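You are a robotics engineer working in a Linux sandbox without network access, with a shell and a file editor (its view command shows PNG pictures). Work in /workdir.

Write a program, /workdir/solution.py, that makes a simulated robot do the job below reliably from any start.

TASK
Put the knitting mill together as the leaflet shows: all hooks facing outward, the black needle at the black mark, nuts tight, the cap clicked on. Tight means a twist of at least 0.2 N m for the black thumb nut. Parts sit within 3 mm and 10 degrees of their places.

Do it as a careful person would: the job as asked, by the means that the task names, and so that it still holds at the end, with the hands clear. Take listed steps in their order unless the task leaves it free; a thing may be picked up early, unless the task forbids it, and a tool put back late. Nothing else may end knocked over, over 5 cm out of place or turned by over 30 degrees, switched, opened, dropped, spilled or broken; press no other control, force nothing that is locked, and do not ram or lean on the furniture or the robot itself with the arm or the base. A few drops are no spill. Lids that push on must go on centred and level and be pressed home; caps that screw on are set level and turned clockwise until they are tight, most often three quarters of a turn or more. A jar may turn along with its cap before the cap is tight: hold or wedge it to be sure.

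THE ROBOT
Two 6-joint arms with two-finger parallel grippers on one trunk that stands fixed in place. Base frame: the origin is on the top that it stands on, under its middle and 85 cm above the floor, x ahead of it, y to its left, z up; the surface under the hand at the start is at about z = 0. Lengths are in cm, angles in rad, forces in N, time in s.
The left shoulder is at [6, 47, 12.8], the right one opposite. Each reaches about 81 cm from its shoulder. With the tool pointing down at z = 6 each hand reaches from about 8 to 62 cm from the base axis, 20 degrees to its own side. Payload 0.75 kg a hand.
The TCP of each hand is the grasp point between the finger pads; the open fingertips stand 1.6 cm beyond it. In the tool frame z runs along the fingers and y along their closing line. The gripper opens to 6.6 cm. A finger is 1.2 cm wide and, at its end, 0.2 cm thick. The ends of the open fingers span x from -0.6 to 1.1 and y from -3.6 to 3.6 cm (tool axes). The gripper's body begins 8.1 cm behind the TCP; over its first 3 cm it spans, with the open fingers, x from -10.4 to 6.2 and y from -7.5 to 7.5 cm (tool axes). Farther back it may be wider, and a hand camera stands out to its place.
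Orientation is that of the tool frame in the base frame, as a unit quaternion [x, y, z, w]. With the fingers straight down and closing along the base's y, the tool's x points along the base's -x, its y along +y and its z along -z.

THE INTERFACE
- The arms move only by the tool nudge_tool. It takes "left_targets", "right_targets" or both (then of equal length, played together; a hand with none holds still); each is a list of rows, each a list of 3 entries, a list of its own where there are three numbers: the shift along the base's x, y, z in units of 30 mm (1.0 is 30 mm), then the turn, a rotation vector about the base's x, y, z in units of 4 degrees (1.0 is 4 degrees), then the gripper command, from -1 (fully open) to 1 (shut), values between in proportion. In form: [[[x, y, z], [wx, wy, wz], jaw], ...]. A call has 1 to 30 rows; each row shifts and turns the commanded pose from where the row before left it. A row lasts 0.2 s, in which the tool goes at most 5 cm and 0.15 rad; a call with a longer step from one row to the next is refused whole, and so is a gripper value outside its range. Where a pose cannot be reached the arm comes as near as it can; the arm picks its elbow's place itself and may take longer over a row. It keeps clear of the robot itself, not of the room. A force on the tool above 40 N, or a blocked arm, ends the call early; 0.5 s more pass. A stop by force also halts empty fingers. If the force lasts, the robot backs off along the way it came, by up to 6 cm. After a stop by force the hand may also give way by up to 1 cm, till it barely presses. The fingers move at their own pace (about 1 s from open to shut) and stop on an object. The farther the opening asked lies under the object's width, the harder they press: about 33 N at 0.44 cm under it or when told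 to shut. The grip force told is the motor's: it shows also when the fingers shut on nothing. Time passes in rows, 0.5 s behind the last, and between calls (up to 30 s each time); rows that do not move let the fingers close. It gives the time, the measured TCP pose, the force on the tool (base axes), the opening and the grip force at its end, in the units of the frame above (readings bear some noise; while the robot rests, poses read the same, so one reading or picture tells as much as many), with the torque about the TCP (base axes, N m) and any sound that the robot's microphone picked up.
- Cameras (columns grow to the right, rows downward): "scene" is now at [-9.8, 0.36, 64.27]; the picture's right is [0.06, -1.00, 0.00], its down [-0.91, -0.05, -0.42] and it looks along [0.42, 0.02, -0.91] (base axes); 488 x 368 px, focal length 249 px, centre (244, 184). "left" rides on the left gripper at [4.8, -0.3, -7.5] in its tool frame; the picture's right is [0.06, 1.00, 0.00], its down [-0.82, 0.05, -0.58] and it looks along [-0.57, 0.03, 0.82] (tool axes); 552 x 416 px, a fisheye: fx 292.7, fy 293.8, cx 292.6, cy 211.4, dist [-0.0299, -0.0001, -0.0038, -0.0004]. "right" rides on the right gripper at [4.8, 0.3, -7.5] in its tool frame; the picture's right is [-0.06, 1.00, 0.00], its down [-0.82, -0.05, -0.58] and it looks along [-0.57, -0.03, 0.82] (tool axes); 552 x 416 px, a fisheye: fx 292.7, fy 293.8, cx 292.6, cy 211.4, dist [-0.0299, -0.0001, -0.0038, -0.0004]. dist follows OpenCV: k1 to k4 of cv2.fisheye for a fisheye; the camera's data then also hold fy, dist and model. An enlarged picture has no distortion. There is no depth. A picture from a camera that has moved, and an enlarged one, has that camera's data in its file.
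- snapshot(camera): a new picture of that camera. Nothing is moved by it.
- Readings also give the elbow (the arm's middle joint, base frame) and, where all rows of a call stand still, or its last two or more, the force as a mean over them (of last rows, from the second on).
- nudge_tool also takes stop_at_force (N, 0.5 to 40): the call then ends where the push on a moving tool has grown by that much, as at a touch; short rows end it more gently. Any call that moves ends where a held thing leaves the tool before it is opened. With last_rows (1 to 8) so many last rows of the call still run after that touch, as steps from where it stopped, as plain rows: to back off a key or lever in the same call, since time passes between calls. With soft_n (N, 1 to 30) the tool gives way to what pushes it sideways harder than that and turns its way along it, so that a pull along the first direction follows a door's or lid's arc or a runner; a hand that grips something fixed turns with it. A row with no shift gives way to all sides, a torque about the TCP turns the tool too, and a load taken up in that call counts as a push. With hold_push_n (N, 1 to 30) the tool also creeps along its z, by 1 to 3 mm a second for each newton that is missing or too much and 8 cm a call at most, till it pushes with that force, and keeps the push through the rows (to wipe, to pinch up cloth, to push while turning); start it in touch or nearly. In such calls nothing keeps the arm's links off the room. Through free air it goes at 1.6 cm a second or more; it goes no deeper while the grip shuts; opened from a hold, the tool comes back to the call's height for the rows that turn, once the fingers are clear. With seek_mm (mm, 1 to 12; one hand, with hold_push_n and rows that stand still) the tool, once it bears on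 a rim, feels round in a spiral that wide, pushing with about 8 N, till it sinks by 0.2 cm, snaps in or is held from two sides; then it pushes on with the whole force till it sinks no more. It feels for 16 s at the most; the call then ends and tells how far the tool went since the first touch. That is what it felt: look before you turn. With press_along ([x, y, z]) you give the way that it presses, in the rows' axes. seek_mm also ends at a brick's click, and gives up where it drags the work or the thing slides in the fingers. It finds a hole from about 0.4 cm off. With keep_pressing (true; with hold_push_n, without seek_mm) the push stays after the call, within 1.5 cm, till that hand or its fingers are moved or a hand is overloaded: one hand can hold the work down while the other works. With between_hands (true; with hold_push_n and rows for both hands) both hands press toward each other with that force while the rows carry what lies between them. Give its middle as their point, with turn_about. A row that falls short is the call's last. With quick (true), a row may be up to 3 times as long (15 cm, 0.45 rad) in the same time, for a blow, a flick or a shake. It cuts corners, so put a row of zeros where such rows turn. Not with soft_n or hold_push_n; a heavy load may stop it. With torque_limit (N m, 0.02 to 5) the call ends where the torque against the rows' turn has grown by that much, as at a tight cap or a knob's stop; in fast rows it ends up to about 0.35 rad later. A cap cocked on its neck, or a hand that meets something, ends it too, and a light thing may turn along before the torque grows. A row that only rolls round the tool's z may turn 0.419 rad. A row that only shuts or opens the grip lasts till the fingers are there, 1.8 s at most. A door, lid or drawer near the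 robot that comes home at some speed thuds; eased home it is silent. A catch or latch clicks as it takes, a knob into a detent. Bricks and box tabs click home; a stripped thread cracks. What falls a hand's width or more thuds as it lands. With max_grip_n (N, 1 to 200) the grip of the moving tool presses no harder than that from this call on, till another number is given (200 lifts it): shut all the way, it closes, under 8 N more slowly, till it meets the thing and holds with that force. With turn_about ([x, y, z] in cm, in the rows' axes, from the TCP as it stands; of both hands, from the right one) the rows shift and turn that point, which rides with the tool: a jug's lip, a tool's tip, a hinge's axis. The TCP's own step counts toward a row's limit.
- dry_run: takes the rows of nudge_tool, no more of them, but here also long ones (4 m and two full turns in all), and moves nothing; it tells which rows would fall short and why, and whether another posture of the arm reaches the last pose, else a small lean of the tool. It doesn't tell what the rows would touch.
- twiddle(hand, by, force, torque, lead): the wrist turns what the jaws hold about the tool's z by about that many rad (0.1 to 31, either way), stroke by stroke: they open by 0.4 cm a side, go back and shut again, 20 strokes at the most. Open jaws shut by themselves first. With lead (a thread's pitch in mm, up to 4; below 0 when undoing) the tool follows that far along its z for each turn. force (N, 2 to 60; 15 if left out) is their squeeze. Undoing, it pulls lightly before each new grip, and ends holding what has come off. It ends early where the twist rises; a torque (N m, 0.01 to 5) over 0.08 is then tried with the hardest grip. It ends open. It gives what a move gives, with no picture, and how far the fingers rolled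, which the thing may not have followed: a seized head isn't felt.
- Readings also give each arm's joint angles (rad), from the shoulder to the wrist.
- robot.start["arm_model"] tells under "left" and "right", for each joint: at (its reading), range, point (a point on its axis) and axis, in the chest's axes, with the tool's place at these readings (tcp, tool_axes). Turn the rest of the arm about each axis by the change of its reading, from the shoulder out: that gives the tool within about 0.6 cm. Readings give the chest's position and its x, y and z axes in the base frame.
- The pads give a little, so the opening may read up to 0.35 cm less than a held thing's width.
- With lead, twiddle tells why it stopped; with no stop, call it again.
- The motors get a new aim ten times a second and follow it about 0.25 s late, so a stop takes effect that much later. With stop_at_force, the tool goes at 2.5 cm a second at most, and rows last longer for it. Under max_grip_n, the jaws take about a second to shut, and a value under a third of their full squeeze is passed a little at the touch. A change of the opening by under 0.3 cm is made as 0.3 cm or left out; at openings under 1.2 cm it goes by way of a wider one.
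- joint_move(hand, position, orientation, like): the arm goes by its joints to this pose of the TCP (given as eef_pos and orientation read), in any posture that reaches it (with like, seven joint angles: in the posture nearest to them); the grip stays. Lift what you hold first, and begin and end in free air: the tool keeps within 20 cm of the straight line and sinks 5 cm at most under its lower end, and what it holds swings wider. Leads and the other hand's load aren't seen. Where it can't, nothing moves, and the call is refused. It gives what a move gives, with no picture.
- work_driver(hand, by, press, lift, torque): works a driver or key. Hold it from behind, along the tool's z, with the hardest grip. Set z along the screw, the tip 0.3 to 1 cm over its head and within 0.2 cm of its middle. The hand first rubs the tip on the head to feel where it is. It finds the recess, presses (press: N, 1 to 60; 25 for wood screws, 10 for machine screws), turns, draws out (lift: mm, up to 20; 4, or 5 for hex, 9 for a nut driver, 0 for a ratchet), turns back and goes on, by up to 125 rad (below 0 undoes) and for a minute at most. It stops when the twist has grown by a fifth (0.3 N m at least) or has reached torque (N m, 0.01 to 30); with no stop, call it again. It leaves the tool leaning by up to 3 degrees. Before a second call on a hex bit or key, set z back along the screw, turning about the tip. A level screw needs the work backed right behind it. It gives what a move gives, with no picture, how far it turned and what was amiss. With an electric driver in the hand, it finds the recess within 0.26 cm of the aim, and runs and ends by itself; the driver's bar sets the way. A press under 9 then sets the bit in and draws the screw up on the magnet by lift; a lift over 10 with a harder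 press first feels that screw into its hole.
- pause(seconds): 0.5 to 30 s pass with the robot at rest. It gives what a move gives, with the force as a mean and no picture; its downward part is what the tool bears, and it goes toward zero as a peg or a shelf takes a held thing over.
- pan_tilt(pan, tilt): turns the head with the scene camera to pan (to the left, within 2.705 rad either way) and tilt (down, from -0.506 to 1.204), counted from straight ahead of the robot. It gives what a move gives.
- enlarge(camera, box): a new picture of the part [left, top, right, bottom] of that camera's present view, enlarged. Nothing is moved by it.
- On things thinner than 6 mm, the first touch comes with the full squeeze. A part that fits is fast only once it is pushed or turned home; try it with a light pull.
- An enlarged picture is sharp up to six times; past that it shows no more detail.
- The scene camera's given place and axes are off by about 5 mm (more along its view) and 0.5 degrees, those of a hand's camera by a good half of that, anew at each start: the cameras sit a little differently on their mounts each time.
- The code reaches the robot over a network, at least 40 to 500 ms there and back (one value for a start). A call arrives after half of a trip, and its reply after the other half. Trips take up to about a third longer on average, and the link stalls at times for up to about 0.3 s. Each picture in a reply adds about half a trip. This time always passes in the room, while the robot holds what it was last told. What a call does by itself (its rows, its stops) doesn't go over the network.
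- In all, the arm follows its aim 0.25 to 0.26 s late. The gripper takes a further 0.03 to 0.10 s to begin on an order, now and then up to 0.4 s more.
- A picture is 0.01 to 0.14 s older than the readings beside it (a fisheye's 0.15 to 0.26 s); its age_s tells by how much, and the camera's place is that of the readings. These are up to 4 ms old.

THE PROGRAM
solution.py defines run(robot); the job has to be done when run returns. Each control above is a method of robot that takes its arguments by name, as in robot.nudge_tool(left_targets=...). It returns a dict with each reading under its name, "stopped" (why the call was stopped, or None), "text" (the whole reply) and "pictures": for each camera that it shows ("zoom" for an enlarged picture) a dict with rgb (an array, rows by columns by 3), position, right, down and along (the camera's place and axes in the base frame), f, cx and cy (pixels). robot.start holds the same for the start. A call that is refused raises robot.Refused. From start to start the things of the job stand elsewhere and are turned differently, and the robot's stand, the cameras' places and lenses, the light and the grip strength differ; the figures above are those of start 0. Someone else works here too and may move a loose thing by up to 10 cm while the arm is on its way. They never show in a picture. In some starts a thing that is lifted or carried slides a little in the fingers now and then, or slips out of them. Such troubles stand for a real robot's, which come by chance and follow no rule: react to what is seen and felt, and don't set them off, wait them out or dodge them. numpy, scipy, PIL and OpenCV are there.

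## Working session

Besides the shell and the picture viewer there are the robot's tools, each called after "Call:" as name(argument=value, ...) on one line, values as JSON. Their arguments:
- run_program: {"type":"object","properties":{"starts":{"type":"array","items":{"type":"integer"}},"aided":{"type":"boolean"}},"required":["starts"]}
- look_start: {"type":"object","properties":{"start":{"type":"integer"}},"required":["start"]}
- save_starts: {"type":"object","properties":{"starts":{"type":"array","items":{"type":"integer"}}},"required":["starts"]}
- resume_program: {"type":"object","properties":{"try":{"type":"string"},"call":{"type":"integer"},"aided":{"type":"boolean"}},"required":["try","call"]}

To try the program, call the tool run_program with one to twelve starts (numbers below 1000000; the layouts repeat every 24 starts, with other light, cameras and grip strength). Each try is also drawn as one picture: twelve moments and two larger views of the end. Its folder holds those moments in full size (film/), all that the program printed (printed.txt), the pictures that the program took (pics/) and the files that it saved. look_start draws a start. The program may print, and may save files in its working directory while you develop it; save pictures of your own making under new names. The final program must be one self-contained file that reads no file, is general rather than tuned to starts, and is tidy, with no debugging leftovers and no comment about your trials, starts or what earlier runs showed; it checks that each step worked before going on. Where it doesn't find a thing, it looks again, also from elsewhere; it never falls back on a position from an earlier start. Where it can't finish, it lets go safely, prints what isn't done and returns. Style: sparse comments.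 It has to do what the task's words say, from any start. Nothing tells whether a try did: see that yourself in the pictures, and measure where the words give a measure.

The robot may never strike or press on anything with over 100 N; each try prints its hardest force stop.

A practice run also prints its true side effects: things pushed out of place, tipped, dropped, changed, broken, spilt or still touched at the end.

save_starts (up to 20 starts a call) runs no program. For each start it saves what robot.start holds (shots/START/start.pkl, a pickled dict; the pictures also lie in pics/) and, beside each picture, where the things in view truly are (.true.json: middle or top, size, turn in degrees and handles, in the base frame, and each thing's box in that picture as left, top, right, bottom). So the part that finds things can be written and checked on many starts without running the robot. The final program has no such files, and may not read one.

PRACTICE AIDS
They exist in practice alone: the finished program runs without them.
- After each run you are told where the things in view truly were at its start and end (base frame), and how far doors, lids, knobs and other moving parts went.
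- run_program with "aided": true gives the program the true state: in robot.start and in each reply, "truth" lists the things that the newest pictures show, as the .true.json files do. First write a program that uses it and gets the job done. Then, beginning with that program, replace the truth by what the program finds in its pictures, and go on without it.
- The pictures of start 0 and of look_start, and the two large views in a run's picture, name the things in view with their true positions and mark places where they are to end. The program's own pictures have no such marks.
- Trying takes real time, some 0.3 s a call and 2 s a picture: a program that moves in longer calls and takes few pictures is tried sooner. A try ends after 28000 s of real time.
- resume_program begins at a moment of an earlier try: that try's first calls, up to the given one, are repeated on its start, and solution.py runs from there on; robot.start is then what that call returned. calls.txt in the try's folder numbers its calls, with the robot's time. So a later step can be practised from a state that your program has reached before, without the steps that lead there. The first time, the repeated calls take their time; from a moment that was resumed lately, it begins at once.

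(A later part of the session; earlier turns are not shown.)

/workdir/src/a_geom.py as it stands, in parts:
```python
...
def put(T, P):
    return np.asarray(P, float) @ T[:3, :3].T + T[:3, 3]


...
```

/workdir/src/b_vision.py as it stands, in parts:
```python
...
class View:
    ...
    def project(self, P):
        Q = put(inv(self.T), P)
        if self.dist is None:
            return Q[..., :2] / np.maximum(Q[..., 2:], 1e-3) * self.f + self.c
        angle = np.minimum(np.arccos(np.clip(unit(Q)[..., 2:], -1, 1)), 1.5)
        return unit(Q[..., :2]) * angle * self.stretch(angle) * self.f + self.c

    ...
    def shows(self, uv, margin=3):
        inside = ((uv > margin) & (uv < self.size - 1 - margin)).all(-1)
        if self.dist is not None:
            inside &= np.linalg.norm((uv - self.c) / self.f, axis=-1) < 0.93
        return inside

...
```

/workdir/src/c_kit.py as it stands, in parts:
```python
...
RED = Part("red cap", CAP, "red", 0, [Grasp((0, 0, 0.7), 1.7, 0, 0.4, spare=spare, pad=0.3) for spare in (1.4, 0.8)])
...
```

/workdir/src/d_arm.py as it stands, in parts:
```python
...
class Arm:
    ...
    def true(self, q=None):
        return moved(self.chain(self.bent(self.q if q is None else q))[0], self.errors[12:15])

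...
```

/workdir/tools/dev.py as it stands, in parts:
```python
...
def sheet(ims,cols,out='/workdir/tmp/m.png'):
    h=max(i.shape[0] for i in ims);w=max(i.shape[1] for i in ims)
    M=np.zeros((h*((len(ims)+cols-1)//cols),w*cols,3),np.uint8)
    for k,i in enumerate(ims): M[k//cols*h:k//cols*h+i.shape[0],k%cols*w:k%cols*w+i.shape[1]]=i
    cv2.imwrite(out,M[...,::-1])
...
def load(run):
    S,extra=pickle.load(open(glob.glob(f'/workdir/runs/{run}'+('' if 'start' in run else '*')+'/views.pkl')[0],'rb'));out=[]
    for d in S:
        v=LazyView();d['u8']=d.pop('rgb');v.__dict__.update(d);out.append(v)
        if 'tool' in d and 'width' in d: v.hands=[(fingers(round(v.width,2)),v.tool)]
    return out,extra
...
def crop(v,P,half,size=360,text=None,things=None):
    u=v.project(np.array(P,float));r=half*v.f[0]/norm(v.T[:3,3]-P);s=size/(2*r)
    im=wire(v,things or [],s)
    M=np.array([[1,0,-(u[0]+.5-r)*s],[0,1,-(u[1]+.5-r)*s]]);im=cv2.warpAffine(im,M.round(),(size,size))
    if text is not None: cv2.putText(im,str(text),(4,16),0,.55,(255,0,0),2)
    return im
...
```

```bash
cd /workdir && cat src/g_plan.py src/h_work.py
```

```text
# ---------------------------------------------------------------- planning

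HOVER = 3.5


class Plan:
    """Which arm takes a piece by which grasp, where it lies and where it goes."""

    def __init__(self, cost, arm, piece, grasp, start, seat, turn):
        self.cost, self.arm, self.piece, self.grasp = cost, arm, piece, grasp
        self.start, self.seat, self.turn = start, seat, turn


def room(tool, opening, points):
    """The least gap between the hand and the points."""
    solids = fingers(round(opening, 1)) + PALM
    lowest = min(put(tool, s.corners)[:, 2].min() for s in solids)
    local = put(inv(tool), points[points[:, 2] > lowest])
    gaps = [2.0]
    for solid in solids:
        near = local[((local > solid.corners.min(0) - 1) & (local < solid.corners.max(0) + 1)).all(1)]
        gaps += [-solid.depth(near).max()] if len(near) else []
    return min(gaps)


def stance_cost(bench, arm, tool, opening, rise, points):
    """What speaks against the hand being at a pose and rising from it; infinite if it cannot."""
    if tool[2, 2] > -0.3:
        return np.inf
    tips = put(tool, np.concatenate([s.corners for s in fingers(round(opening, 1))]))
    palm = put(tool, np.concatenate([s.corners for s in PALM]))
    sunk = (bench.ground(tips) - tips[:, 2]).max()
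    if sunk > 0.35 or (palm[:, 2] - bench.ground(palm)).min() < 1.2:
        return np.inf
    gap_left = room(tool, opening, points)
    q = arm.angles(tool) if gap_left > -0.15 else None
    high = None if q is None else arm.angles(raised(tool, rise))
    if high is None:
        return np.inf
    margin = min((np.minimum(a - arm.limits[:, 0], arm.limits[:, 1] - a)).min() for a in (q, high))
    return (12 * max(0, 0.55 - gap_left) ** 2 + 8 * max(0, sunk) + 3 * max(0, 0.15 - margin) + 0.15 * abs(q[5])
            + 4 * max(0, tool[2, 2] + 0.62) + 0.4 * abs(q[3]) + 0.04 * max(0, norm(tool[:2, 3] - arm.points[0, :2]) - 42))


def plans(bench, piece, start, seats):
    """All ways to carry a piece from a pose to one of the seats, the best first."""
    part, points, found = piece.part, bench.obstacles(piece), []
    own = np.concatenate([s.edges[:, 0] for s in part.shape])
    near = {seat: points[np.linalg.norm(points - put(T, part.middle), axis=1) < 24]
            for seat, T in [(None, start)] + [(seat, bench.mill @ seat.T) for seat in seats]}
    for grasp, arm in itertools.product(part.grasps, bench.arms):
        if abs((start @ grasp.T)[2, 1]) > 0.72 or room(grasp.T, grasp.width + 0.3, own) < -0.05:
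            continue
        picks = sorted(((stance_cost(bench, arm, start @ turn @ grasp.T, grasp.opening, HOVER, near[None]), start @ turn)
                        for turn in part.turns), key=lambda pick: pick[0])
        if picks[0][0] == np.inf:
            continue
        places = [(seat.cost + stance_cost(bench, arm, raised(bench.mill @ seat.T @ turn @ grasp.T, seat.release),
                                           grasp.width + 0.7, seat.entry + seat.lookout + 0.5 - seat.release, near[seat]),
                   seat, turn)
                  for seat in seats for turn in part.turns]
        more, seat, turn = min(places, key=lambda place: place[0])
        found += [Plan(grasp.cost + cost + more, arm, piece, grasp, T, seat, turn)
                  for cost, T in picks[:3] if cost + more < np.inf]
    return sorted(found, key=lambda plan: plan.cost)


def stands(bench, piece):
    """Where a long part can be stood up for a new grip."""
    if piece.part is GREEN and piece.holder is not MILL:
        socket = SEATS[-1]
        return [Seat(GREEN, socket.T @ spin(a * DEG), socket.entry, 0.0, socket.landmark, socket.lookout, cost=2)
                for a in (90, 180, 270)]
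    if piece.part not in (BLUE, BLACK) or piece.holder is RACK:
        return []
    holes = [T @ pose([0, y, 0]) for shape, T in bench.holders if shape is RACK for y in RACK_HOLES]
    return [Seat(piece.part, inv(bench.mill) @ T @ spin(a), 2.0, cost=2) for T in holes for a in (0, np.pi)
            if all(norm(other.T[:3, 3] - T[:3, 3]) > 1 for other in bench.pieces)]


def free_spots(bench, piece, seat):
    """Places on the board where a piece can be laid so that a second grip gets it to its seat."""
    points = bench.obstacles(piece)
    points = points[points[:, 2] > BOARD + 0.1, :2]
    rest = max(piece.part.rests, key=lambda rest: rest[2, :3] @ piece.T[2, :3])
    rest = moved(rest, -put(rest, piece.part.middle) * [1, 1, 0])
    spots = []
    for xs, ys in ((range(18, 30), range(18, 30)), (range(18, 30), range(-29, -17)), (range(10, 13), range(-4, 5))):
        free, x, y = max((np.linalg.norm(points - (x, y), axis=1).min(), x, y) for x in xs for y in ys)
        for yaw in range(0, piece.part.period or 1, 45) if free > piece.part.radius else ():
            T = pose([x, y, 0], rot(Z * yaw * DEG)) @ rest
            onward = plans(bench, piece, T, [seat] + stands(bench, piece))
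            spots += [Seat(piece.part, inv(bench.mill) @ T, 0.0, 0.1, cost=3 + plan.cost) for plan in onward[:1]]
    return spots


# ---------------------------------------------------------------- the work

TWIST, ENOUGH = 0.29, 0.23  # N m beyond the wrist's own friction: aimed at, and taken when the fingers slip
THREAD = 12 * np.pi  # rad from the thread's start down to the lug
NUDGES = [(0, 0), (0, 0), *(0.13 * radial(a * DEG)[:2] for a in (0, 180, 90, 270))]


class Fitter(Bench):

    def __init__(self, robot):
        super().__init__(robot)
        self.plan, self.gripped, self.held = None, None, None

    def choose(self, seat):
        """The plan for a seat: straight there if possible, else by way of a stand or a free spot."""
        def loose():
            free = sorted((p for p in self.pieces if p.part is seat.part and p.seat is None), key=lambda p: p.middle[1])
            return [p for p in self.pieces if p.seat is seat] or free

        if not loose() and not self.search(seat.part):
            raise Trouble(f"no {seat.part.name} is to be seen")
        found = []
        for places, limit in ((lambda p: [seat], 2.5), (lambda p: stands(self, p), 6),
                              (lambda p: free_spots(self, p, seat), np.inf)):
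            for piece in loose():
                seats = places(piece)
                found = sorted(found + (plans(self, piece, piece.T, seats) if seats else []), key=lambda plan: plan.cost)
                while found and found[0].cost < limit:
                    plan = found.pop(0)
                    tool = plan.start @ plan.grasp.T
                    if tool[0, 3] > 16 or not plan.arm.meets_robot(*self.route(plan.arm, plan.arm.true(), tool)):
                        return plan
                    say("  meets robot")  #D
        raise Trouble(f"no grip is found for the {seat.part.name}")

    def close_look(self, arm, part, T, also=()):
        view = arm.look(np.concatenate([put(T, part.corners), *also]), 3.5)
        keep(view, part.name, arm, T0=T, mill=self.mill)  #D
        return view

    def inspect(self, arm, piece, T):
        """Where the hand's camera shows a piece that should lie at T."""
        part, others = piece.part, self.things(piece)
        view = self.close_look(arm, part, T)
        if piece.holder is RACK:
            prior = spread([0.12, 0.12, 0.05], [0.7, 0.7, 2], pivot=6 * Z)
            fit = best_fit([view], part, [T, T @ spin(np.pi)], prior, others)
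        elif piece.holder is MILL:
            fit = best_fit([view], part, [T], spread([0.08, 0.08, 0.05], [2.5, 2.5, 2], pivot=Z), others)
        else:
            fit = self.set_down(view, part, best_fit([view], part, [T], self.resting(part, T, 0.5), others).T, others, 8)
        say("  inspect %.2f %.2f %.2f" % (fit.score, fit.share, fit.cover), wrel(T, fit.T))  #D
        if fit.score < 0.4:
            self.pieces.remove(piece)
            raise Trouble(f"the {part.name} is not where it was")
        return fit.T

    def take(self, plan):
        """Grips and lifts the piece; tells whether it lay as planned."""
        arm, piece, grasp = plan.arm, plan.piece, plan.grasp
        arm.jaw = grasp.opening
        self.travel(arm, raised(plan.start @ grasp.T, HOVER))
        piece.T = self.inspect(arm, piece, plan.start)
        off, tool = gap(plan.start, piece.T), piece.T @ grasp.T
        if (norm(off[:2]) > 0.8 or norm(off[3:5]) > 8 * DEG or abs(off[5]) > 20 * DEG
                or not arm.reaches(tool, raised(tool, HOVER))):
            return False
        plan.start = piece.T
        arm.sink(raised(tool, 0.6), 0.9, 0.12, tries=3)
        arm.go(tool, speed=0.5, free=False, still=2)
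        say("  at grasp", wrel(tool, arm.true()))  #D
        if arm.true()[2, 3] > tool[2, 3] + 0.35:
            raise Trouble(f"the fingers did not get round the {piece.part.name}")
        width = arm.grip(0, 200)
        say("  width", width, wrel(tool, arm.true()))  #D
        if not grasp.width - 0.4 < width < grasp.width + 0.3:
            raise Trouble(f"the {piece.part.name} was missed")
        centre = pose(grasp.centre)
        nominal = inv(grasp.T) @ centre
        self.gripped = moved(nominal, gap(nominal, inv(arm.true()) @ piece.T @ centre) * [1, 0, 1, 0, 1, 0]) @ inv(centre)
        piece.holder, piece.seat, self.plan, self.held = arm, None, plan, self.gripped
        arm.go(raised(tool, 2.6), speed=0.6, free=False)
        self.still_held()
        return True

    def still_held(self):
        if self.plan.arm.width < self.plan.grasp.width - 0.45:
            raise Trouble(f"the {self.plan.piece.part.name} slipped from the fingers")

    def see_held(self, plan, view):
        """Measures the piece's pose in the hand: as it was gripped, unless it has clearly slid."""
        piece, tool = plan.piece, plan.arm.true()
        T, others = tool @ self.gripped, self.things(piece)
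        lever, swivel = T[:3, :3] @ plan.grasp.centre, 5 if piece.part in (YELLOW, THUMB_NUT, RED) else 1.2
        pivot = pose(T[:3, 3] + lever, tool[:3, :3])
        slides = [pivot @ pose([x, 0, z], rot(Y * a * DEG)) @ inv(pivot) @ T
                  for x, z, a in ((0, 0, 0), (0, 0.4, 0), (0.3, 0, 0), (-0.3, 0, 0), (0, 0, 7), (0, 0, -7))]
        fit = best_fit([view], piece.part, [T], spread([0.1, 0.06, 0.1], [0.5, 2, swivel], tool, lever), others)
        slid = best_fit([view], piece.part, slides, spread([0.3, 0.06, 0.4], [0.5, 7, swivel], tool, lever), others, T)
        say("  in hand %.2f %.2f" % (fit.score, fit.share), rel(T, fit.T), "slid %.2f" % slid.score, rel(T, slid.T), "width", plan.arm.width)  #D
        if slid.score > fit.score + 0.08:
            fit, self.gripped = slid, inv(tool) @ slid.T
        piece.T, self.held = fit.T, inv(tool) @ fit.T

    def aim(self, plan):
        """Looks at the mill and at what the hand holds; gives the pose that the piece is to get."""
        arm, piece, seat = plan.arm, plan.piece, plan.seat
        self.still_held()
        views = [arm.look()]
        keep(views[0], "wide", arm, mill=self.mill, T0=arm.true() @ self.held)  #D
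        if piece.part not in (YELLOW, TEAL):
            mouth = put(self.mill @ seat.T, disc(1.6, seat.entry, seat.entry, 8))
            views.append(self.close_look(arm, piece.part, arm.true() @ self.held, [mouth]))
        piece.T = arm.true() @ self.held
        mill = self.see_mill(arm, *views)
        self.see_held(plan, views[-1])
        if seat.T[2, 3] < BOARD + 1:
            return self.mill @ seat.T @ plan.turn
        if mill is None or norm(gap(self.mill @ seat.T, mill @ seat.T)[:3]) > 0.7:
            raise Trouble("the mill is not where it was")
        if seat.landmark is not None:
            shape, T = seat.landmark
            shift, clarity = align(views[-1], shape, mill @ T, [(piece.part.shape, piece.T)])
            say("   landmark %.2f" % clarity, shift * 10)  #D
            keep(views[-1], "landmark", arm, T0=piece.T, mill=mill, seat=piece.part.name, L=mill @ T)  #D
            mill = moved(mill, shift * (clarity > 1.15))
        return mill @ seat.T @ plan.turn

    def lower(self, arm, end, start, stop):
        """Takes the held piece down by stages between two heights over the end; tells whether it got there."""
        above = np.inf
        for height in [*np.arange(start, stop + 0.3, -1.1), *(stop - 0.3 * np.arange(4))]:
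            arm.go(raised(end, height) @ inv(self.held), speed=0.5, free=False, still=2)
            before, above = above, (arm.true() @ self.held)[2, 3] - end[2, 3]
            say("   lower %.2f" % height, wrel(end, arm.true() @ self.held), arm.reply[arm.side + "_wrist_force"], sounds(arm))  #D
            if (height < stop and above < stop + 0.25) or (above - height > 0.45 and before - above < 0.15):
                break
        self.still_held()
        return above < stop + 0.25

    def insert(self, plan):
        arm, seat, part = plan.arm, plan.seat, plan.piece.part
        end = self.mill @ seat.T @ plan.turn
        self.travel(arm, raised(end, seat.entry + seat.lookout) @ inv(self.held), put(self.held, part.corners), plan.piece)
        for nudge in NUDGES:
            end = moved(self.aim(plan), nudge)
            if part is THUMB_NUT and (tilt(plan.piece.T) > 5 * DEG or norm(self.held[:2, 3]) > 0.3):
                raise Trouble("the nut sits askew in the fingers")
            points = put(self.held, [-7 * X, 7 * X] if part is TEAL else [0 * X])
            arm.sink(raised(end, seat.entry + 0.3) @ inv(self.held), 0.5, 0.06, points)
            if self.lower(arm, end, seat.entry - 0.25, seat.release):
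                return end
            keep(arm.look(put(end, disc(1, seat.entry, seat.entry, 8)), 3), "stuck", arm, T0=arm.true() @ self.held, mill=end @ inv(seat.T @ plan.turn))  #D
            arm.go(raised(end, seat.entry + seat.lookout) @ inv(self.held), speed=0.8, free=False, still=3)
        raise Trouble(f"the {part.name} does not go in")

    def let_go(self, arm):
        tool = arm.true()
        arm.ease()
        arm.grip(min(OPEN, arm.width + 0.85))
        back = tool @ pose(-HOVER * Z)
        if arm.reaches(back):
            arm.go(back, speed=1.0, free=False, still=2)

    def clicked(self):
        return self.sounds[-1:] == ["snap"]

    def click_on(self, arm, tool):
        """Presses the held cap down, harder by steps, until it is heard to snap on and stays on."""
        for _ in range(3):
            for force in range(4, 37, 4):
                if self.clicked() or not arm.go(tool, free=False, still=3, push=force):
                    break
                say("   press", force, wrel(tool, arm.true()), arm.reply[arm.side + "_wrist_force"])  #D
            arm.ease()
            if self.clicked():
                return
        raise Trouble("the cap does not click on")

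    def carry(self, plan):
        """Takes the held piece to the plan's seat; a nut is started on its thread and stays in the fingers."""
        arm, piece, seat = plan.arm, plan.piece, plan.seat
        if piece.part is RED:
            self.sounds.clear()
        end = self.insert(plan)
        if piece.part is RED:
            self.click_on(arm, end @ inv(self.held))
        piece.T, self.plan = end, None
        piece.holder = MILL if seat.T[2, 3] > BOARD + 1 else RACK if seat.entry else None
        piece.seat = seat if seat in SEATS else None
        if piece.part is THUMB_NUT:
            arm.roll(1.5, 0.2)
            arm.ease()
            piece.turned = 1.5
        else:
            self.let_go(arm)

    def check(self, arm, piece):
        view = self.close_look(arm, piece.part, piece.T)
        starts = [raised(piece.T, z) for z in np.arange(0, piece.seat.entry + 0.3, 0.8)]
        fit = best_fit([view], piece.part, starts, spread([0.08, 0.08, 0.3], [1.5, 1.5, 3]), self.things(piece))
        say("  check %.2f %.2f %.2f" % (fit.score, fit.share, fit.cover), wrel(piece.T, fit.T))  #D
        proud = fit.T[2, 3] > piece.T[2, 3] + 0.7 and piece.part is not YELLOW  # the clamp ring takes that one down
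        if fit.cover < 0.3 or proud:
            piece.T = fit.T
            raise Trouble(f"the {piece.part.name} is not on its seat")

    def centre_on(self, arm, piece, pad, clearance):
        """Brings the open fingers round a nut on its stud, pad cm along them and clearance above the lug."""
        T = raised(self.mill @ piece.seat.T, 0.6 * max(0, 1 - piece.turned / THREAD))
        tool = arm.true()
        starts = [moved(T, s * (tool[:3, 3] - T[:3, 3]) * [1, 1, 0]) @ spin(a * DEG) for a in (-10, 0, 10) for s in (0, 1)]
        fit = best_fit([self.close_look(arm, THUMB_NUT, T)], THUMB_NUT, starts, spread([0.3, 0.3, 0.1], [0.5, 0.5, 15]),
                       self.things(piece))
        say("  centre %.2f %.2f %.2f" % (fit.score, fit.share, fit.cover), wrel(T, fit.T), wrel(tool, fit.T)[:2])  #D
        if fit.share < 0.2:
            raise Trouble("the nut is not on its stud")
        place = [*fit.T[:2, 3], piece.seat.T[2, 3] + 1.5 + clearance]
        goal = hand_pose(place, heading(-tool[:3, 0]) / DEG) @ pose(-pad * X)
        if norm(gap(tool, goal)[:2]) > 0.08 or abs(gap(tool, goal)[2]) > 0.15:
            arm.go(raised(goal, 0.6), speed=1.0)
            arm.sink(goal, 0.3, 0.07, tries=3)
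            arm.ease()
        return goal

    def run_down(self, arm, piece, drag):
        """Turns a nut stroke by stroke until the twist rises; notes in drag the torque of free strokes."""
        tool = None
        for stroke in range(12):
            arm.grip(4.1)
            look = stroke % 3 == 0 or norm(gap(tool, arm.true())[:3]) > 0.25
            arm.roll(-2.8 - arm.q[5] * arm.spin, still=3 * look)
            if look:
                tool = self.centre_on(arm, piece, 0.0, 0.6)
            if arm.grip(0, 20) < 2.3:
                raise Trouble("the nut was missed")
            before, fast = arm.q[5], np.clip(THREAD - 2 - piece.turned, 0, 5.6)
            ran = all(arm.roll(angle, step, torque_limit=limit)
                      for angle, step, limit in ((fast, 0.4, 0.2), (5.6 - fast, 0.1, 0.12)) if angle > 0.05)
            piece.turned += abs(arm.q[5] - before)
            self.st(arm, "roll %.1f" % piece.turned, tool)  #D
            if not ran:
                return
            drag.append(arm.reply[arm.side + "_torque"][2])
        raise Trouble("the nut does not come to rest on the lug")

    def cinch(self, arm, piece, drag):
        """Turns a nut on in small steps with the hardest grip; gives the greatest twist that it took."""
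        arm.grip(4.1)
        arm.roll(-1.5 - arm.q[5] * arm.spin, still=3)
        tool = self.centre_on(arm, piece, 0.35, 0.35)
        width, torques, twist = arm.grip(0, 200), [], 0.0
        while len(torques) < 30 and twist < TWIST and arm.width > max(width - 0.06, 2.3):
            arm.roll(0.03, still=3)
            self.st(arm, "fine", tool)  #D
            torques.append(arm.reply[arm.side + "_torque"][2])
            if len(torques) >= 3:
                twist = max(twist, np.mean(torques[-3:]) - np.mean(drag))
            if len(torques) > 9 and twist < 0.07:
                break
        piece.turned += 0.03 * len(torques)
        arm.roll(-0.03)
        say("  twist %.2f drag %.2f" % (twist, np.mean(drag)))  #D
        return twist

    def tighten(self, arm, piece):
        if arm in self.parked:
            arm.jaw = 4.1
            self.travel(arm, hand_pose(put(self.mill @ piece.seat.T, 4 * Z), -70 * arm.sign), but=piece)
        drag, twist = [0.07], 0.0
        for attempt in range(4):
            if twist < 0.07:
                self.run_down(arm, piece, drag)
            twist = max(twist, self.cinch(arm, piece, drag))
            if twist >= (ENOUGH if attempt else TWIST):
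                self.let_go(arm)
                return
        raise Trouble("the nut does not get tight")

    def st(self, arm, tag, tool):  #D
        say("    ", tag, "q6 %.3f lag %.3f" % (arm.q[5], arm.aim[5] - arm.q[5]), wrel(tool, arm.true())[:3], arm.reply[arm.side + "_wrist_force"], arm.reply[arm.side + "_torque"][2], arm.width, sounds(arm))  #D

    def work_on(self, seat):
        """One go at a seat."""
        piece = next((p for p in self.pieces if p.seat is seat), None)
        arm = self.arms[int(seat.T[1, 3] < 0)]
        if piece is None or seat.part is not THUMB_NUT:
            plan = self.choose(seat)
            arm, piece = plan.arm, plan.piece
            say("==", SEATS.index(seat), seat.part.name, arm.side, "cost %.2f" % plan.cost, "t", self.robot.t, "call", self.robot.n, "staged" * (plan.seat is not seat), "yaw/lean", [(round(heading(-T[:3, 0]) / DEG), round(180 - tilt(T) / DEG)) for T in (plan.start @ plan.grasp.T, self.mill @ plan.seat.T @ plan.turn @ plan.grasp.T)])  #D
            if not self.take(plan):
                return
            self.carry(plan)
            if plan.seat is not seat:
                return
            if seat.part is not THUMB_NUT:
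                self.check(arm, piece)
        if seat.part is THUMB_NUT:
            self.tighten(arm, piece)
            self.track_mill()
        piece.home = True

    def put_back(self):
        """Sets down what a hand still holds where it was taken, and opens the hands."""
        plan = self.plan
        if plan is not None and plan.arm.width > plan.grasp.width - 0.45:
            arm, tool = plan.arm, plan.start @ inv(self.held)
            self.travel(arm, raised(tool, HOVER), put(self.held, plan.piece.part.corners), plan.piece)
            arm.sink(raised(tool, 2.3), 0.5, 0.06, put(self.held, [0 * X]))
            self.lower(arm, plan.start, 1.7, 0)
        self.plan = None
        for arm in self.arms:
            if arm not in self.parked:
                self.let_go(arm)

    def open_seats(self):
        done = [piece.seat for piece in self.pieces if piece.home and (piece.part is not RED or self.clicked())]
        return [seat for seat in SEATS if seat not in done]

    def take_stock(self):
        self.put_back()
        self.track_mill()
        self.review()
        self.survey()

    def prepare(self):
        self.find_mill()
        self.survey()
        for arm in self.arms:
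            self.calibrate(arm)

    def assemble(self):
        goes, sure = dict.fromkeys(SEATS, 0), True
        while self.open_seats():
            seat = self.open_seats()[0]
            checkpoint(self, SEATS.index(seat))  #D
            goes[seat] += 1
            if goes[seat] > 10:
                raise Trouble(f"the {seat.part.name} could not be fitted")
            try:
                if sure:
                    self.work_on(seat)
                if not sure or not self.open_seats():
                    self.take_stock()
                sure = True
            except Trouble as trouble:
                say("!!", trouble, "t", self.robot.t, "call", self.robot.n, [sounds(a) for a in self.arms])  #D
                sure = False


def run(robot):
    fitter = Fitter(robot)
    try:
        fitter.prepare()
        fitter.assemble()
    except Trouble as trouble:
        print(f"Stopped because {trouble}.")
        with contextlib.suppress(Trouble):
            fitter.put_back()
            fitter.park(*fitter.arms)
    left = [seat.part.name for seat in fitter.open_seats()]
    print("Not fitted: " + ", ".join(left) if left else "The mill is put together.")
```

```bash
cd /workdir && cat exp/log.py exp/e22.py exp/e26.py tools/dev.py tools/sub.py tmp/sum.sh tmp/plan2.py; ls runs; ls shots/7 shots/7/pics
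```

```text
import pickle, time
np.set_printoptions(precision=2, suppress=True, linewidth=200)
SAVED=[];LAGLOG=[];LOG=[]
def say(*a):
    LOG.append(' '.join(str(x) for x in a))
def keep(v,tag,a=None,**k):
    if a is not None: k.update(side=a.side,width=a.width)
    d=dict(v.__dict__);d['rgb']=(v.rgb*255).round().astype(np.uint8);d['hands']=[];d.pop('fingers',0);d['tag']=tag;d.update(k);SAVED.append(d);say('   [%d %s]'%(len(SAVED)-1,tag));return v
def dump(extra=None):
    pickle.dump((SAVED,extra),open('views.pkl','wb'));pickle.dump(LAGLOG,open('lag.pkl','wb'));open('log.txt','w').write('\n'.join(LOG)+'\n')
MM=np.r_[[10]*3,[57.3]*3]
def rel(A,Bt):
    D=inv(A)@Bt;return (np.r_[D[:3,3],rotvec(D[:3,:3])]*MM).round(1)
def wrel(A,Bt): return (gap(A,Bt)*MM).round(1)
def sounds(a): return [l[:90] for l in a.reply['text'].split('\n')[0:] if not l.startswith(('left_','right_','chest','head pan','left joints','right joints','t:','stops so far')) and l.strip() and l not in QUIET]
QUIET=set();MOUTH=False
def brief(r): return ' / '.join(l for l in r['text'].split('\n') if not any(l.startswith(k) for k in ('left_','right_','chest','head pan','left joints','right joints')))
TRUTH={}
class Spy:
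    def __init__(s,r): s.r=r;s.n=0;s.t=0
    def __getattr__(s,k):
        f=getattr(s.r,k)
        if k in('start','Refused'): return f
        def g(**a):
            r=f(**a);s.n+=1;s.t=r.get('t',s.t)
            if r.get('truth'):
                TRUTH['now']=r['truth']
            return r
        return g
def truth(name,near=None):
    L=TRUTH.get('now',[]);L=L.get('things',[]) if isinstance(L,dict) else L
    L=[t for t in L if name in t['name']]
    if near is not None: L=sorted(L,key=lambda t:norm(np.array(t['centre'][:2])-near[:2]))[:1]
    return [{k:v for k,v in t.items() if k not in('box',)} for t in L]
def guarded(body,ck=None):
    def run(robot):
        robot=Spy(robot);B=restore(ck,robot) if ck else Fitter(robot)
        try: body(B,robot)
        except Exception:
            import traceback;say(traceback.format_exc());print(traceback.format_exc()[-600:])
        finally: dump(dict(mill=B.mill))
    return run

def table():
    G=globals();T={}
    for k,v in list(G.items()):
        if isinstance(v,Part):
            T['part '+k]=v
            for i,g in enumerate(v.grasps): T.setdefault('grasp %s %d'%(k,i),g)
    for k in ('MILL','RACK','BLOCK'): T[k]=G[k]
    for i,s in enumerate(SEATS): T['seat %d'%i]=s
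    return T
def checkpoint(B,k):
    ids={id(v):n for n,v in table().items()};ids[id(B.robot)]='robot'
    class P(pickle.Pickler):
        def persistent_id(s,o): return ids.get(id(o)) or ('class '+o.__name__ if isinstance(o,type) and globals().get(o.__name__) is o else None)
    wide,B.wide=B.wide,None;d=dict(wide.__dict__);d['rgb']=(wide.rgb*255).astype(np.uint8)
    for a in B.arms: a.whole.rgb=None;a.reply={k:v for k,v in a.reply.items() if k!='pictures'}
    P(open('ck%d.pkl'%B.robot.n,'wb')).dump((B.__dict__,d));B.wide=wide
    say('# ck seat',k,'call',B.robot.n)
def restore(path,robot):
    T=table();T['robot']=robot
    class U(pickle.Unpickler):
        def persistent_load(s,n): return globals()[n[6:]] if n.startswith('class ') else T[n]
    st,d=U(open(path,'rb')).load();B=Fitter.__new__(Fitter);B.__dict__.update(st)
    B.wide=View.__new__(View);B.wide.__dict__.update(d);B.wide.rgb=d['rgb'].astype(np.float32)/255
    robot.n=int(path.split('ck')[-1][:-4]);return B
def body(B,robot):
    B.prepare()
    B.assemble()
    say('DONE',len(B.open_seats()),'t',robot.t,'calls',robot.n)
    B.scene();B.scene(B.mill[:3,3]+4*Z,4)
run=guarded(body)
def body(B,robot):
    B.take_stock()
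    B.assemble()
    say('DONE',len(B.open_seats()),'t',robot.t,'calls',robot.n)
    B.scene();B.scene(B.mill[:3,3]+4*Z,4)
run=guarded(body,'/workdir/runs/025_start2/ck668.pkl')
import pickle,sys,glob,json
from scipy.optimize import least_squares
LAGLOG=[];MOUTH=False
def say(*a): print(*a)
def keep(v,*a,**k): return v
def rel(A,Bt):
    D=inv(A)@Bt;return (np.r_[D[:3,3],rotvec(D[:3,:3])]*np.r_[[10]*3,[57.3]*3]).round(1)
def wrel(A,Bt): return (gap(A,Bt)*np.r_[[10]*3,[57.3]*3]).round(1)
for f in sorted(glob.glob('/workdir/src/*.py')): exec(open(f).read())
np.set_printoptions(precision=3, suppress=True, linewidth=200)
def oldviews(path):
    L=pickle.load(open(path,'rb'));out=[];last=None
    for n,k,r in L:
        if 'left_eef_pos' in r: last=r
        if n in('snapshot','enlarge'):
            c=View(list(r['pictures'].values())[0]);c.name=k['camera'];c.r=last;c.zoom=n=='enlarge';c.hands=[];out.append(c)
    return L,out
def overlay(view,things,scale=3,box=None,fit=None):
    im=cv2.resize((view.rgb*255).clip(0,255).astype(np.uint8),None,fx=scale,fy=scale,interpolation=cv2.INTER_CUBIC)
    for i,(s,T) in enumerate(things):
        _,uv,*_=contour(view,s,T,view.hands+things[:i]+things[i+1:])
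        for u in (uv+.5)*scale-.5: cv2.circle(im,tuple(np.round(u*16).astype(int)),10,(0,0,255),-1,cv2.LINE_AA,4)
    if box is not None: im=im[int(box[1]*scale):int(box[3]*scale),int(box[0]*scale):int(box[2]*scale)]
    return im
def sheet(ims,cols,out='/workdir/tmp/m.png'):
    h=max(i.shape[0] for i in ims);w=max(i.shape[1] for i in ims)
    M=np.zeros((h*((len(ims)+cols-1)//cols),w*cols,3),np.uint8)
    for k,i in enumerate(ims): M[k//cols*h:k//cols*h+i.shape[0],k%cols*w:k%cols*w+i.shape[1]]=i
    cv2.imwrite(out,M[...,::-1])
def ortho(view,z,xr,yr,res=40):
    xx,yy=np.meshgrid(np.arange(xr[1],xr[0],-1/res),np.arange(yr[1],yr[0],-1/res),indexing='ij')
    im=(view.sample(view.project(np.stack([xx,yy,0*xx+z],-1)))*255).astype(np.uint8)
    for x in range(int(np.ceil(xr[0])),int(xr[1])+1):
        for y in range(int(np.ceil(yr[0])),int(yr[1])+1):
            cv2.circle(im,(int((yr[1]-y)*res),int((xr[1]-x)*res)),1,(0,0,255),-1)
    return im
def allsolids(shape): return [x for s in shape for x in [s]+list(s.holes)]
def refine(build,par,obs,fixed=(),rounds=3,reach=3,sig=0.3,quiet=False):
    """obs: list of dict(views,T,prior,others); build(par)->shape"""
    names=[k for k in par if k not in fixed];par=dict(par);par0=dict(par)
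    for it in range(rounds):
        shape=build(par);S=allsolids(shape);C=np.concatenate([s.corners for s in S])
        dC=np.array([(np.concatenate([s.corners for s in allsolids(build({**par,k:par[k]+1e-3}))])-C)/1e-3 for k in names])
        PP=[];DD=[];o0=0
        for s in S:
            n=len(s.corners)
            for P,run in s.edges[:,:2]:
                v=s.corners-P;t=v@unit(run);on=np.linalg.norm(v-t[:,None]*unit(run),axis=1)<1e-4
                i=np.where(on&(t<0),t,-1e9).argmax();j=np.where(on&(t>0),t,1e9).argmin();w=-t[i]/(t[j]-t[i])
                PP.append(P);DD.append((1-w)*dC[:,o0+i]+w*dC[:,o0+j])
            o0+=n
        from scipy.spatial import cKDTree
        tree=cKDTree(PP);DD=np.array(DD);n=len(names)+1
        H=np.diag([sig**-2]*(n-1)+[1.]);g=np.r_[[(par0[k]-par[k])/sig**2 for k in names],0];e2=0;ws=0
        for o in obs:
            o.setdefault('T0',o['T'])
            f=Fit(o['views'],shape,o['T0'],o['prior'],o.get('others',()),reaches=(reach+2,reach,reach),start=o['T']);o['T']=f.T;o['fit']=f
            if not hasattr(f,'found'): continue
            J=[];M=[];W=[]
            for view,local,target,normal,w,con in f.found:
                P=put(f.T,local);uv=view.project(P)
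                G=1e3*np.stack([((view.project(P+1e-3*e)-uv)*normal).sum(1) for e in np.eye(3)],1)
                D=DD[tree.query(local)[1]]@f.T[:3,:3].T
                J.append(np.c_[np.einsum('nkj,nj->nk',D,G),con,G,np.cross(P-f.T[:3,3],G)]);m=((target-uv)*normal).sum(1)
                M.append(m);W.append(w/(1+(m/(reach/2.5))**2)**2)
            J=np.concatenate(J);M=np.concatenate(M);W=np.concatenate(W)
            A=J.T@(J*W[:,None]);b=J.T@(M*W);A[n:,n:]+=o['prior'];b[n:]+=o['prior']@gap(f.T,o['T0'])
            K=A[:n,n:]@np.linalg.inv(A[n:,n:]);H+=A[:n,:n]-K@A[n:,:n];g+=b[:n]-K@b[n:];e2+=W@M**2;ws+=W.sum()
        d=np.linalg.solve(H,g)
        for k,x in zip(names,d): par[k]+=x
        if not quiet: print('round',it,'rms %.3f'%np.sqrt(e2/ws),'bias px %.2f'%d[-1],'step %.3f'%abs(d[:-1]).max())
    sd=np.sqrt(np.diag(np.linalg.inv(H)))
    print(', '.join('%s=%.3f(%.0f)'%(k,par[k],1000*s) for k,s in zip(names,sd)))
    return par
class LazyView(View):
    def __init__(s): pass
    def __getattr__(s,k):
        if k=='rgb':
            s.rgb=s.u8.astype(np.float32)/255;return s.rgb
        raise AttributeError(k)
def load(run):
    S,extra=pickle.load(open(glob.glob(f'/workdir/runs/{run}'+('' if 'start' in run else '*')+'/views.pkl')[0],'rb'));out=[]
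    for d in S:
        v=LazyView();d['u8']=d.pop('rgb');v.__dict__.update(d);out.append(v)
        if 'tool' in d and 'width' in d: v.hands=[(fingers(round(v.width,2)),v.tool)]
    return out,extra
def raw(v,scale=1,text=None):
    im=cv2.resize((v.rgb*255).astype(np.uint8),None,fx=scale,fy=scale,interpolation=cv2.INTER_CUBIC)
    if text is not None: cv2.putText(im,str(text),(4,16),0,.55,(255,0,0),2)
    return im
class Par(dict): __getattr__=dict.__getitem__
def wire(view,things,scale=1,box=None,hidden=False,col=(0,0,255)):
    im=cv2.resize((view.rgb*255).clip(0,255).astype(np.uint8),None,fx=scale,fy=scale,interpolation=cv2.INTER_CUBIC)
    eye=view.T[:3,3]
    for shape,T in things:
        for s in shape:
            e=put(inv(T),eye);fr=(s.edges[:,2:]*(e-s.edges[:,0])[:,None]).sum(-1)>0
            sharp=(s.edges[:,2]*s.edges[:,3]).sum(1)<.8
            P=put(T,np.concatenate([s.edges[(fr[:,0]!=fr[:,1])|(sharp&fr.any(1))][:,0],s.rims[:,0]]))
            d,_=cast(things,eye,unit(P-eye));ok=(d>np.linalg.norm(P-eye,axis=1)-.1)|hidden
            uv=view.project(P[ok]);uv=uv[view.shows(uv,0)]
            for u in (uv+.5)*scale-.5: cv2.circle(im,tuple(np.round(u*16).astype(int)),12,col,-1,cv2.LINE_AA,4)
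    if box is not None: im=im[int(box[1]*scale):int(box[3]*scale),int(box[0]*scale):int(box[2]*scale)]
    return im
def triang(pairs):
    A=np.zeros((3,3));b=np.zeros(3)
    for v,uv in pairs:
        d=v.rays(np.array(uv,float));M=np.eye(3)-np.outer(d,d);A+=M;b+=M@v.T[:3,3]
    P=np.linalg.solve(A,b)
    return P,[round(norm(v.project(P)-uv),1) for v,uv in pairs]
def crop(v,P,half,size=360,text=None,things=None):
    u=v.project(np.array(P,float));r=half*v.f[0]/norm(v.T[:3,3]-P);s=size/(2*r)
    im=wire(v,things or [],s)
    M=np.array([[1,0,-(u[0]+.5-r)*s],[0,1,-(u[1]+.5-r)*s]]);im=cv2.warpAffine(im,M.round(),(size,size))
    if text is not None: cv2.putText(im,str(text),(4,16),0,.55,(255,0,0),2)
    return im
def uncrop(v,P,half,size,xy):
    u=v.project(np.array(P,float));r=half*v.f[0]/norm(v.T[:3,3]-P);s=size/(2*r)
    o=np.round(-(u+.5-r)*s);return (np.array(xy)-o+.5)/s-.5
def sens(build,par,names):
    from scipy.spatial import cKDTree
    shape=build(par);S=allsolids(shape);C=np.concatenate([s.corners for s in S])
    dC=np.array([(np.concatenate([s.corners for s in allsolids(build({**par,k:par[k]+1e-3}))])-C)/1e-3 for k in names])
    PP=[];DD=[];o0=0
    for s in S:
        for P,run in s.edges[:,:2]:
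            v=s.corners-P;t=v@unit(run);on=np.linalg.norm(v-t[:,None]*unit(run),axis=1)<1e-4
            i=np.where(on&(t<0),t,-1e9).argmax();j=np.where(on&(t>0),t,1e9).argmin();w=-t[i]/(t[j]-t[i])
            PP.append(P);DD.append((1-w)*dC[:,o0+i]+w*dC[:,o0+j])
        o0+=len(s.corners)
    return shape,cKDTree(PP),np.array(DD)
def refine_fixed(build,par,views,sig={},rounds=(12,8,5,3,2),others=lambda v:[]):
    """build(par,view)->shape in the views' frame"""
    names=[k for k in par if sig.get(k,.3)>0];par=dict(par);par0=dict(par);sg=np.array([sig.get(k,.3) for k in names])
    for reach in rounds:
        J=[];M=[];W=[]
        for v in views:
            shape,tree,DD=sens(lambda p:build(Par(p),v),par,names)
            P,uv,normal,own,beyond=contour(v,shape,np.eye(4),others(v))
            if not len(uv): continue
            m,w,con=find_edges(v,uv,normal,own,beyond,reach)
            G=1e3*np.stack([((v.project(P+1e-3*e)-uv)*normal).sum(1) for e in np.eye(3)],1)
            J.append(np.c_[np.einsum('nkj,nj->nk',DD[tree.query(P)[1]],G),con*(v.dist is None),con*(v.dist is not None)]);M.append(m);W.append(w)
        J,M,W=map(np.concatenate,(J,M,W));d=np.zeros(J.shape[1])
        for sc in (reach,reach/2,reach/3):
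            w=W/(1+((M-J@d)/sc)**2)**2
            H=J.T@(J*w[:,None])+np.diag(np.r_[sg**-2,4,4]);d=np.linalg.solve(H,J.T@(M*w)+np.r_[[par0[k]-par[k] for k in names]/sg**2,0,0])
        for k,x in zip(names,d): par[k]+=x
        print('reach',reach,'share %.2f'%(w.sum()/len(w)),'rms %.2f'%np.sqrt(w@(M-J@d)**2/w.sum()),'bloom',d[-2:])
    print(', '.join('%s=%.3f(%.0f)'%(k,par[k],1000*s) for k,s in zip(names,np.sqrt(np.diag(np.linalg.inv(H))))))
    return par
def sub(f,*pairs):
    s=open(f).read()
    for a,b in zip(pairs[::2],pairs[1::2]):
        assert s.count(a)==1,(f,a,s.count(a))
        s=s.replace(a,b)
    open(f,'w').write(s)
#!/bin/bash
cd /workdir; python3 tmp/stat.py $1 | sed -E 's/ [0-9]+:1( |$)/ /g; s/ [0-9]+:1( |$)/ /g; s/ [0-9]+:1( |$)/ /g'
for d in runs/$1_start*; do echo "--- $d $(grep twist $d/log.txt | awk '{printf $2" "}') $(grep HEARD $d/log.txt | awk '{printf $2" "}') $(grep DONE $d/log.txt)"; grep -E '^!!|Error' $d/log.txt | cut -c1-150 | head -${2:-8}; done
exec(open('tools/dev.py').read())
exec(open('exp/log.py').read())
import time
class R:
    n=0
    def dry_run(s,**k): return dict(text='')
for run in sys.argv[1:]:
    ck=sorted(glob.glob(f'runs/{run}/ck*.pkl'),key=lambda f:int(f.split('ck')[-1][:-4]))[0]
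    B=restore(ck,R());out=[];t0=time.time()
    for k,seat in enumerate(SEATS):
        for n in range(4):
            try: p=B.choose(seat)
            except Exception as e: out.append(f'{k}:FAIL {e}');break
            T0,T1=p.start@p.grasp.T,B.mill@p.seat.T@p.turn@p.grasp.T
            out.append('%d%s:%.1f'%(k,p.arm.side[0],p.cost)+('' if k<18 else str([(round(heading(-T[:3,0])/DEG),round(180-tilt(T)/DEG)) for T in (T0,T1)]))+'*'*(p.seat is not seat))
            pc=p.piece;pc.T=B.mill@p.seat.T@p.turn;pc.holder=MILL if p.seat.T[2,3]>BOARD+1 else RACK if p.seat.entry else None
            if p.seat is seat: pc.seat=seat;break
    print(run,' '.join(out),'%.0fs'%(time.time()-t0),flush=True)
002_start1
003_start0
004_start0
005_start0
006_start0
007_start0
008_start0
009_start0
010_start0
011_start0
012_start0
012_start5
013_start0
014_start0
015_start1
015_start10
015_start12
015_start2
015_start4
015_start6
015_start8
015_start9
016_start0
017_start0
017_start5
018_start0
018_start5
019_start0
019_start5
020_start0
020_start10
020_start12
020_start2
020_start4
020_start6
021_start0
021_start12
022_start0
022_start10
022_start12
022_start2
023_start2
024_start0
024_start10
024_start12
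024_start14
024_start19
024_start2
025_start0
025_start10
025_start14
025_start2
026_start2
027_start1
027_start3
027_start4
027_start5
027_start6
027_start7
027_start8
027_start9
shots/7:
pics
start.pkl

shots/7/pics:
000_left.json
000_left.png
000_left.true.json
000_right.json
000_right.png
000_right.true.json
000_scene.json
000_scene.png
000_scene.true.json
```

```bash
cd /workdir && python3 - <<'E'
import json,glob
for n in range(20):
    d=json.load(open(f'shots/{n}/pics/000_scene.true.json'))
    L=d['things'] if isinstance(d,dict) else d
    if n in (0,7):
        for t in L:
            if 'needle' not in t['name']: print(n,{k:v for k,v in t.items() if k!='box'})
    else:
        for t in L:
            if 'cap' in t['name']: print(n,{k:v for k,v in t.items() if k!='box'})
E
grep -n -i "cap" runs/027_start7/log.txt | head -40; ls runs/027_start7 runs/027_start7/film
```

```text
0 {'name': 'yellow gear ring', 'centre': [32.4, 31.1, 1.4], 'size': [14.0, 14.0, 1.4], 'yaw': -71.0, 'tilt': 6, 'foot_top_z': [-0.2, 2.9]}
0 {'name': 'teal clamp ring', 'centre': [24.8, -24.0, 1.4], 'size': [22.2, 13.8, 1.0], 'yaw': -50.0, 'tilt': 0, 'foot_top_z': [0.9, 1.9]}
0 {'name': 'white crank wheel', 'centre': [10.9, -2.8, 4.2], 'size': [5.4, 5.4, 6.6], 'yaw': -90.0, 'tilt': 0, 'foot_top_z': [0.9, 7.5]}
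0 {'name': 'green yarn guide', 'centre': [19.4, 24.0, 1.5], 'size': [3.2, 1.3, 8.5], 'yaw': -78.0, 'tilt': 90, 'foot_top_z': [0.8, 2.2]}
7 {'name': 'yellow gear ring', 'centre': [22.8, 37.4, 1.3], 'size': [14.0, 14.0, 1.4], 'yaw': 39.0, 'tilt': 5, 'foot_top_z': [-0.2, 2.9]}
7 {'name': 'teal clamp ring', 'centre': [24.8, -24.0, 1.4], 'size': [22.2, 13.8, 1.0], 'yaw': -50.0, 'tilt': 0, 'foot_top_z': [0.9, 1.9]}
7 {'name': 'white crank wheel', 'centre': [10.9, -2.8, 4.2], 'size': [5.4, 5.4, 6.6], 'yaw': -90.0, 'tilt': 0, 'foot_top_z': [0.9, 7.5]}
7 {'name': 'green yarn guide', 'centre': [24.6, 15.3, 1.5], 'size': [3.2, 1.3, 8.5], 'yaw': -111.0, 'tilt': 90, 'foot_top_z': [0.8, 2.2]}
15:  spot red cap 0.70 [  4.12 -12.33   1.47]
25:red cap [  36.9 -117.1   -0.    -0.    -0.1   -0. ]
84:  spot red cap 0.68 [  4.11 -12.32   1.5 ]
94:red cap [  37.1 -117.2   -0.    -0.    -0.1   -0. ]
655:== 17 red cap right cost 0.12 t 1205.0 call 721  yaw/lean [(80, 0), (68, 0)]
656:   [125 red cap]
663:   [127 red cap]
678:   [131 red cap]
693:   [135 red cap]
705:   [139 red cap]
745:  spot red cap 0.74 [  3.77 -12.99   1.47]
750:red cap [  41.4 -134.2   -0.     0.1   -0.2    2.4]
755:== 17 red cap right cost 0.13 t 1295.0 call 790  yaw/lean [(80, 0), (68, 0)]
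756:   [150 red cap]
763:   [152 red cap]
806:  spot red cap 0.71 [  3.77 -12.99   1.5 ]
811:red cap [  41.4 -134.2   -0.     0.1   -0.1    2.4]
816:== 17 red cap right cost 0.13 t 1356.4 call 829  yaw/lean [(80, 0), (68, 0)]
817:   [163 red cap]
824:   [165 red cap]
835:   [169 red cap]
848:   [173 red cap]
891:  spot red cap 0.71 [  3.79 -13.04   1.52]
896:red cap [  41.5 -135.    -0.    -0.    -0.     2.4]
901:== 17 red cap right cost 0.12 t 1438.6 call 886  yaw/lean [(80, 0), (68, 0)]
902:   [184 red cap]
911:   [186 red cap]
923:   [190 red cap]
934:   [194 red cap]
977:  spot red cap 0.70 [  3.48 -12.73   1.56]
982:red cap [  38.5 -132.3   -0.    -0.    -0.1    2.4]
987:== 17 red cap right cost 0.12 t 1522.8 call 944  yaw/lean [(80, 0), (68, 0)]
988:   [205 red cap]
996:   [207 red cap]
1035:  spot red cap 0.71 [  3.33 -12.68   1.46]
1040:red cap [  36.7 -131.5   -0.     0.    -0.1    2.5]
1052:<run_path>.Trouble: the red cap could not be fitted
runs/027_start7:
calls.txt
ck118.pkl
ck216.pkl
ck367.pkl
ck392.pkl
ck420.pkl
ck446.pkl
ck471.pkl
ck49.pkl
ck496.pkl
ck523.pkl
ck550.pkl
ck57.pkl
ck575.pkl
ck613.pkl
ck643.pkl
ck665.pkl
ck690.pkl
ck719.pkl
ck73.pkl
ck764.pkl
ck787.pkl
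ck800.pkl
ck826.pkl
ck857.pkl
ck883.pkl
ck91.pkl
ck915.pkl
ck941.pkl
ck955.pkl
ck977.pkl
film
film.png
lag.pkl
log.txt
pics
printed.txt
solution.py
views.pkl

runs/027_start7/film:
00_0s.png
01_42s.png
02_98s.png
03_196s.png
04_302s.png
05_461s.png
06_634s.png
07_742s.png
08_914s.png
09_1250s.png
10_1439s.png
11_1586s.png
```

```bash
cd /workdir && for d in runs/02[457]_start*; do echo $d $(grep -m1 "spot red cap" $d/log.txt); done; cat runs/027_start7/printed.txt | head -20; cat > tmp/a.py <<'E'
exec(open('tools/dev.py').read())
V,ex=load('027_start7')
ims=[]
for i,v in enumerate(V[:145]):
    if v.tag=='scene' and i<12 and v.f[0]>600 and v.shows(v.project(np.array([4.1,-12.3,1.5]))): ims.append(crop(v,np.array([4.1,-12.3,1.5]),3,text=i))
for i in (125,127,131,135): ims.append(crop(V[i],put(V[i].T0,RED.middle),2.5,text=i))
sheet(ims,4)
E
python3 tmp/a.py
```

```text
runs/024_start0 spot red cap 0.93 [10.9 -8.61 1.47]
runs/024_start10 spot red cap 0.93 [10.91 -8.83 1.43]
runs/024_start12 spot red cap 0.94 [ 9.67 -11. 1.44]
runs/024_start14 spot red cap 0.92 [11.3 -9.51 1.5 ]
runs/024_start19 spot red cap 0.93 [11.2 -9.65 1.45]
runs/024_start2 spot red cap 0.93 [11.13 -9.26 1.48]
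runs/025_start0 spot red cap 0.93 [10.9 -8.61 1.47]
runs/025_start10 spot red cap 0.92 [10.91 -8.82 1.43]
runs/025_start14 spot red cap 0.92 [11.3 -9.51 1.5 ]
runs/025_start2 spot red cap 0.93 [11.13 -9.26 1.48]
runs/027_start1 spot red cap 0.93 [ 10.85 -10.18 1.45]
runs/027_start3 spot red cap 0.93 [ 10.98 -10.17 1.54]
runs/027_start4 spot red cap 0.92 [14.2 -6.74 1.54]
runs/027_start5 spot red cap 0.94 [11.16 -9.42 1.45]
runs/027_start6 spot red cap 0.90 [ 9.6 -11.69 1.42]
runs/027_start7 spot red cap 0.70 [ 4.12 -12.33 1.47]
runs/027_start8 spot red cap 0.94 [12.41 -9.97 1.37]
runs/027_start9 spot red cap 0.93 [10.94 -8.17 1.53]
Traceback (most recent call last):
  File "solution.py", line 1813, in run
    try: body(B,robot)
         ~~~~^^^^^^^^^
  File "solution.py", line 1845, in body
    B.assemble()
    ~~~~~~~~~~^^
  File "solution.py", line 1752, in assemble
    raise Trouble(f"the {seat.part.name} could not be fitted")
<run_path>.Trouble: the red cap could not be fitted
```

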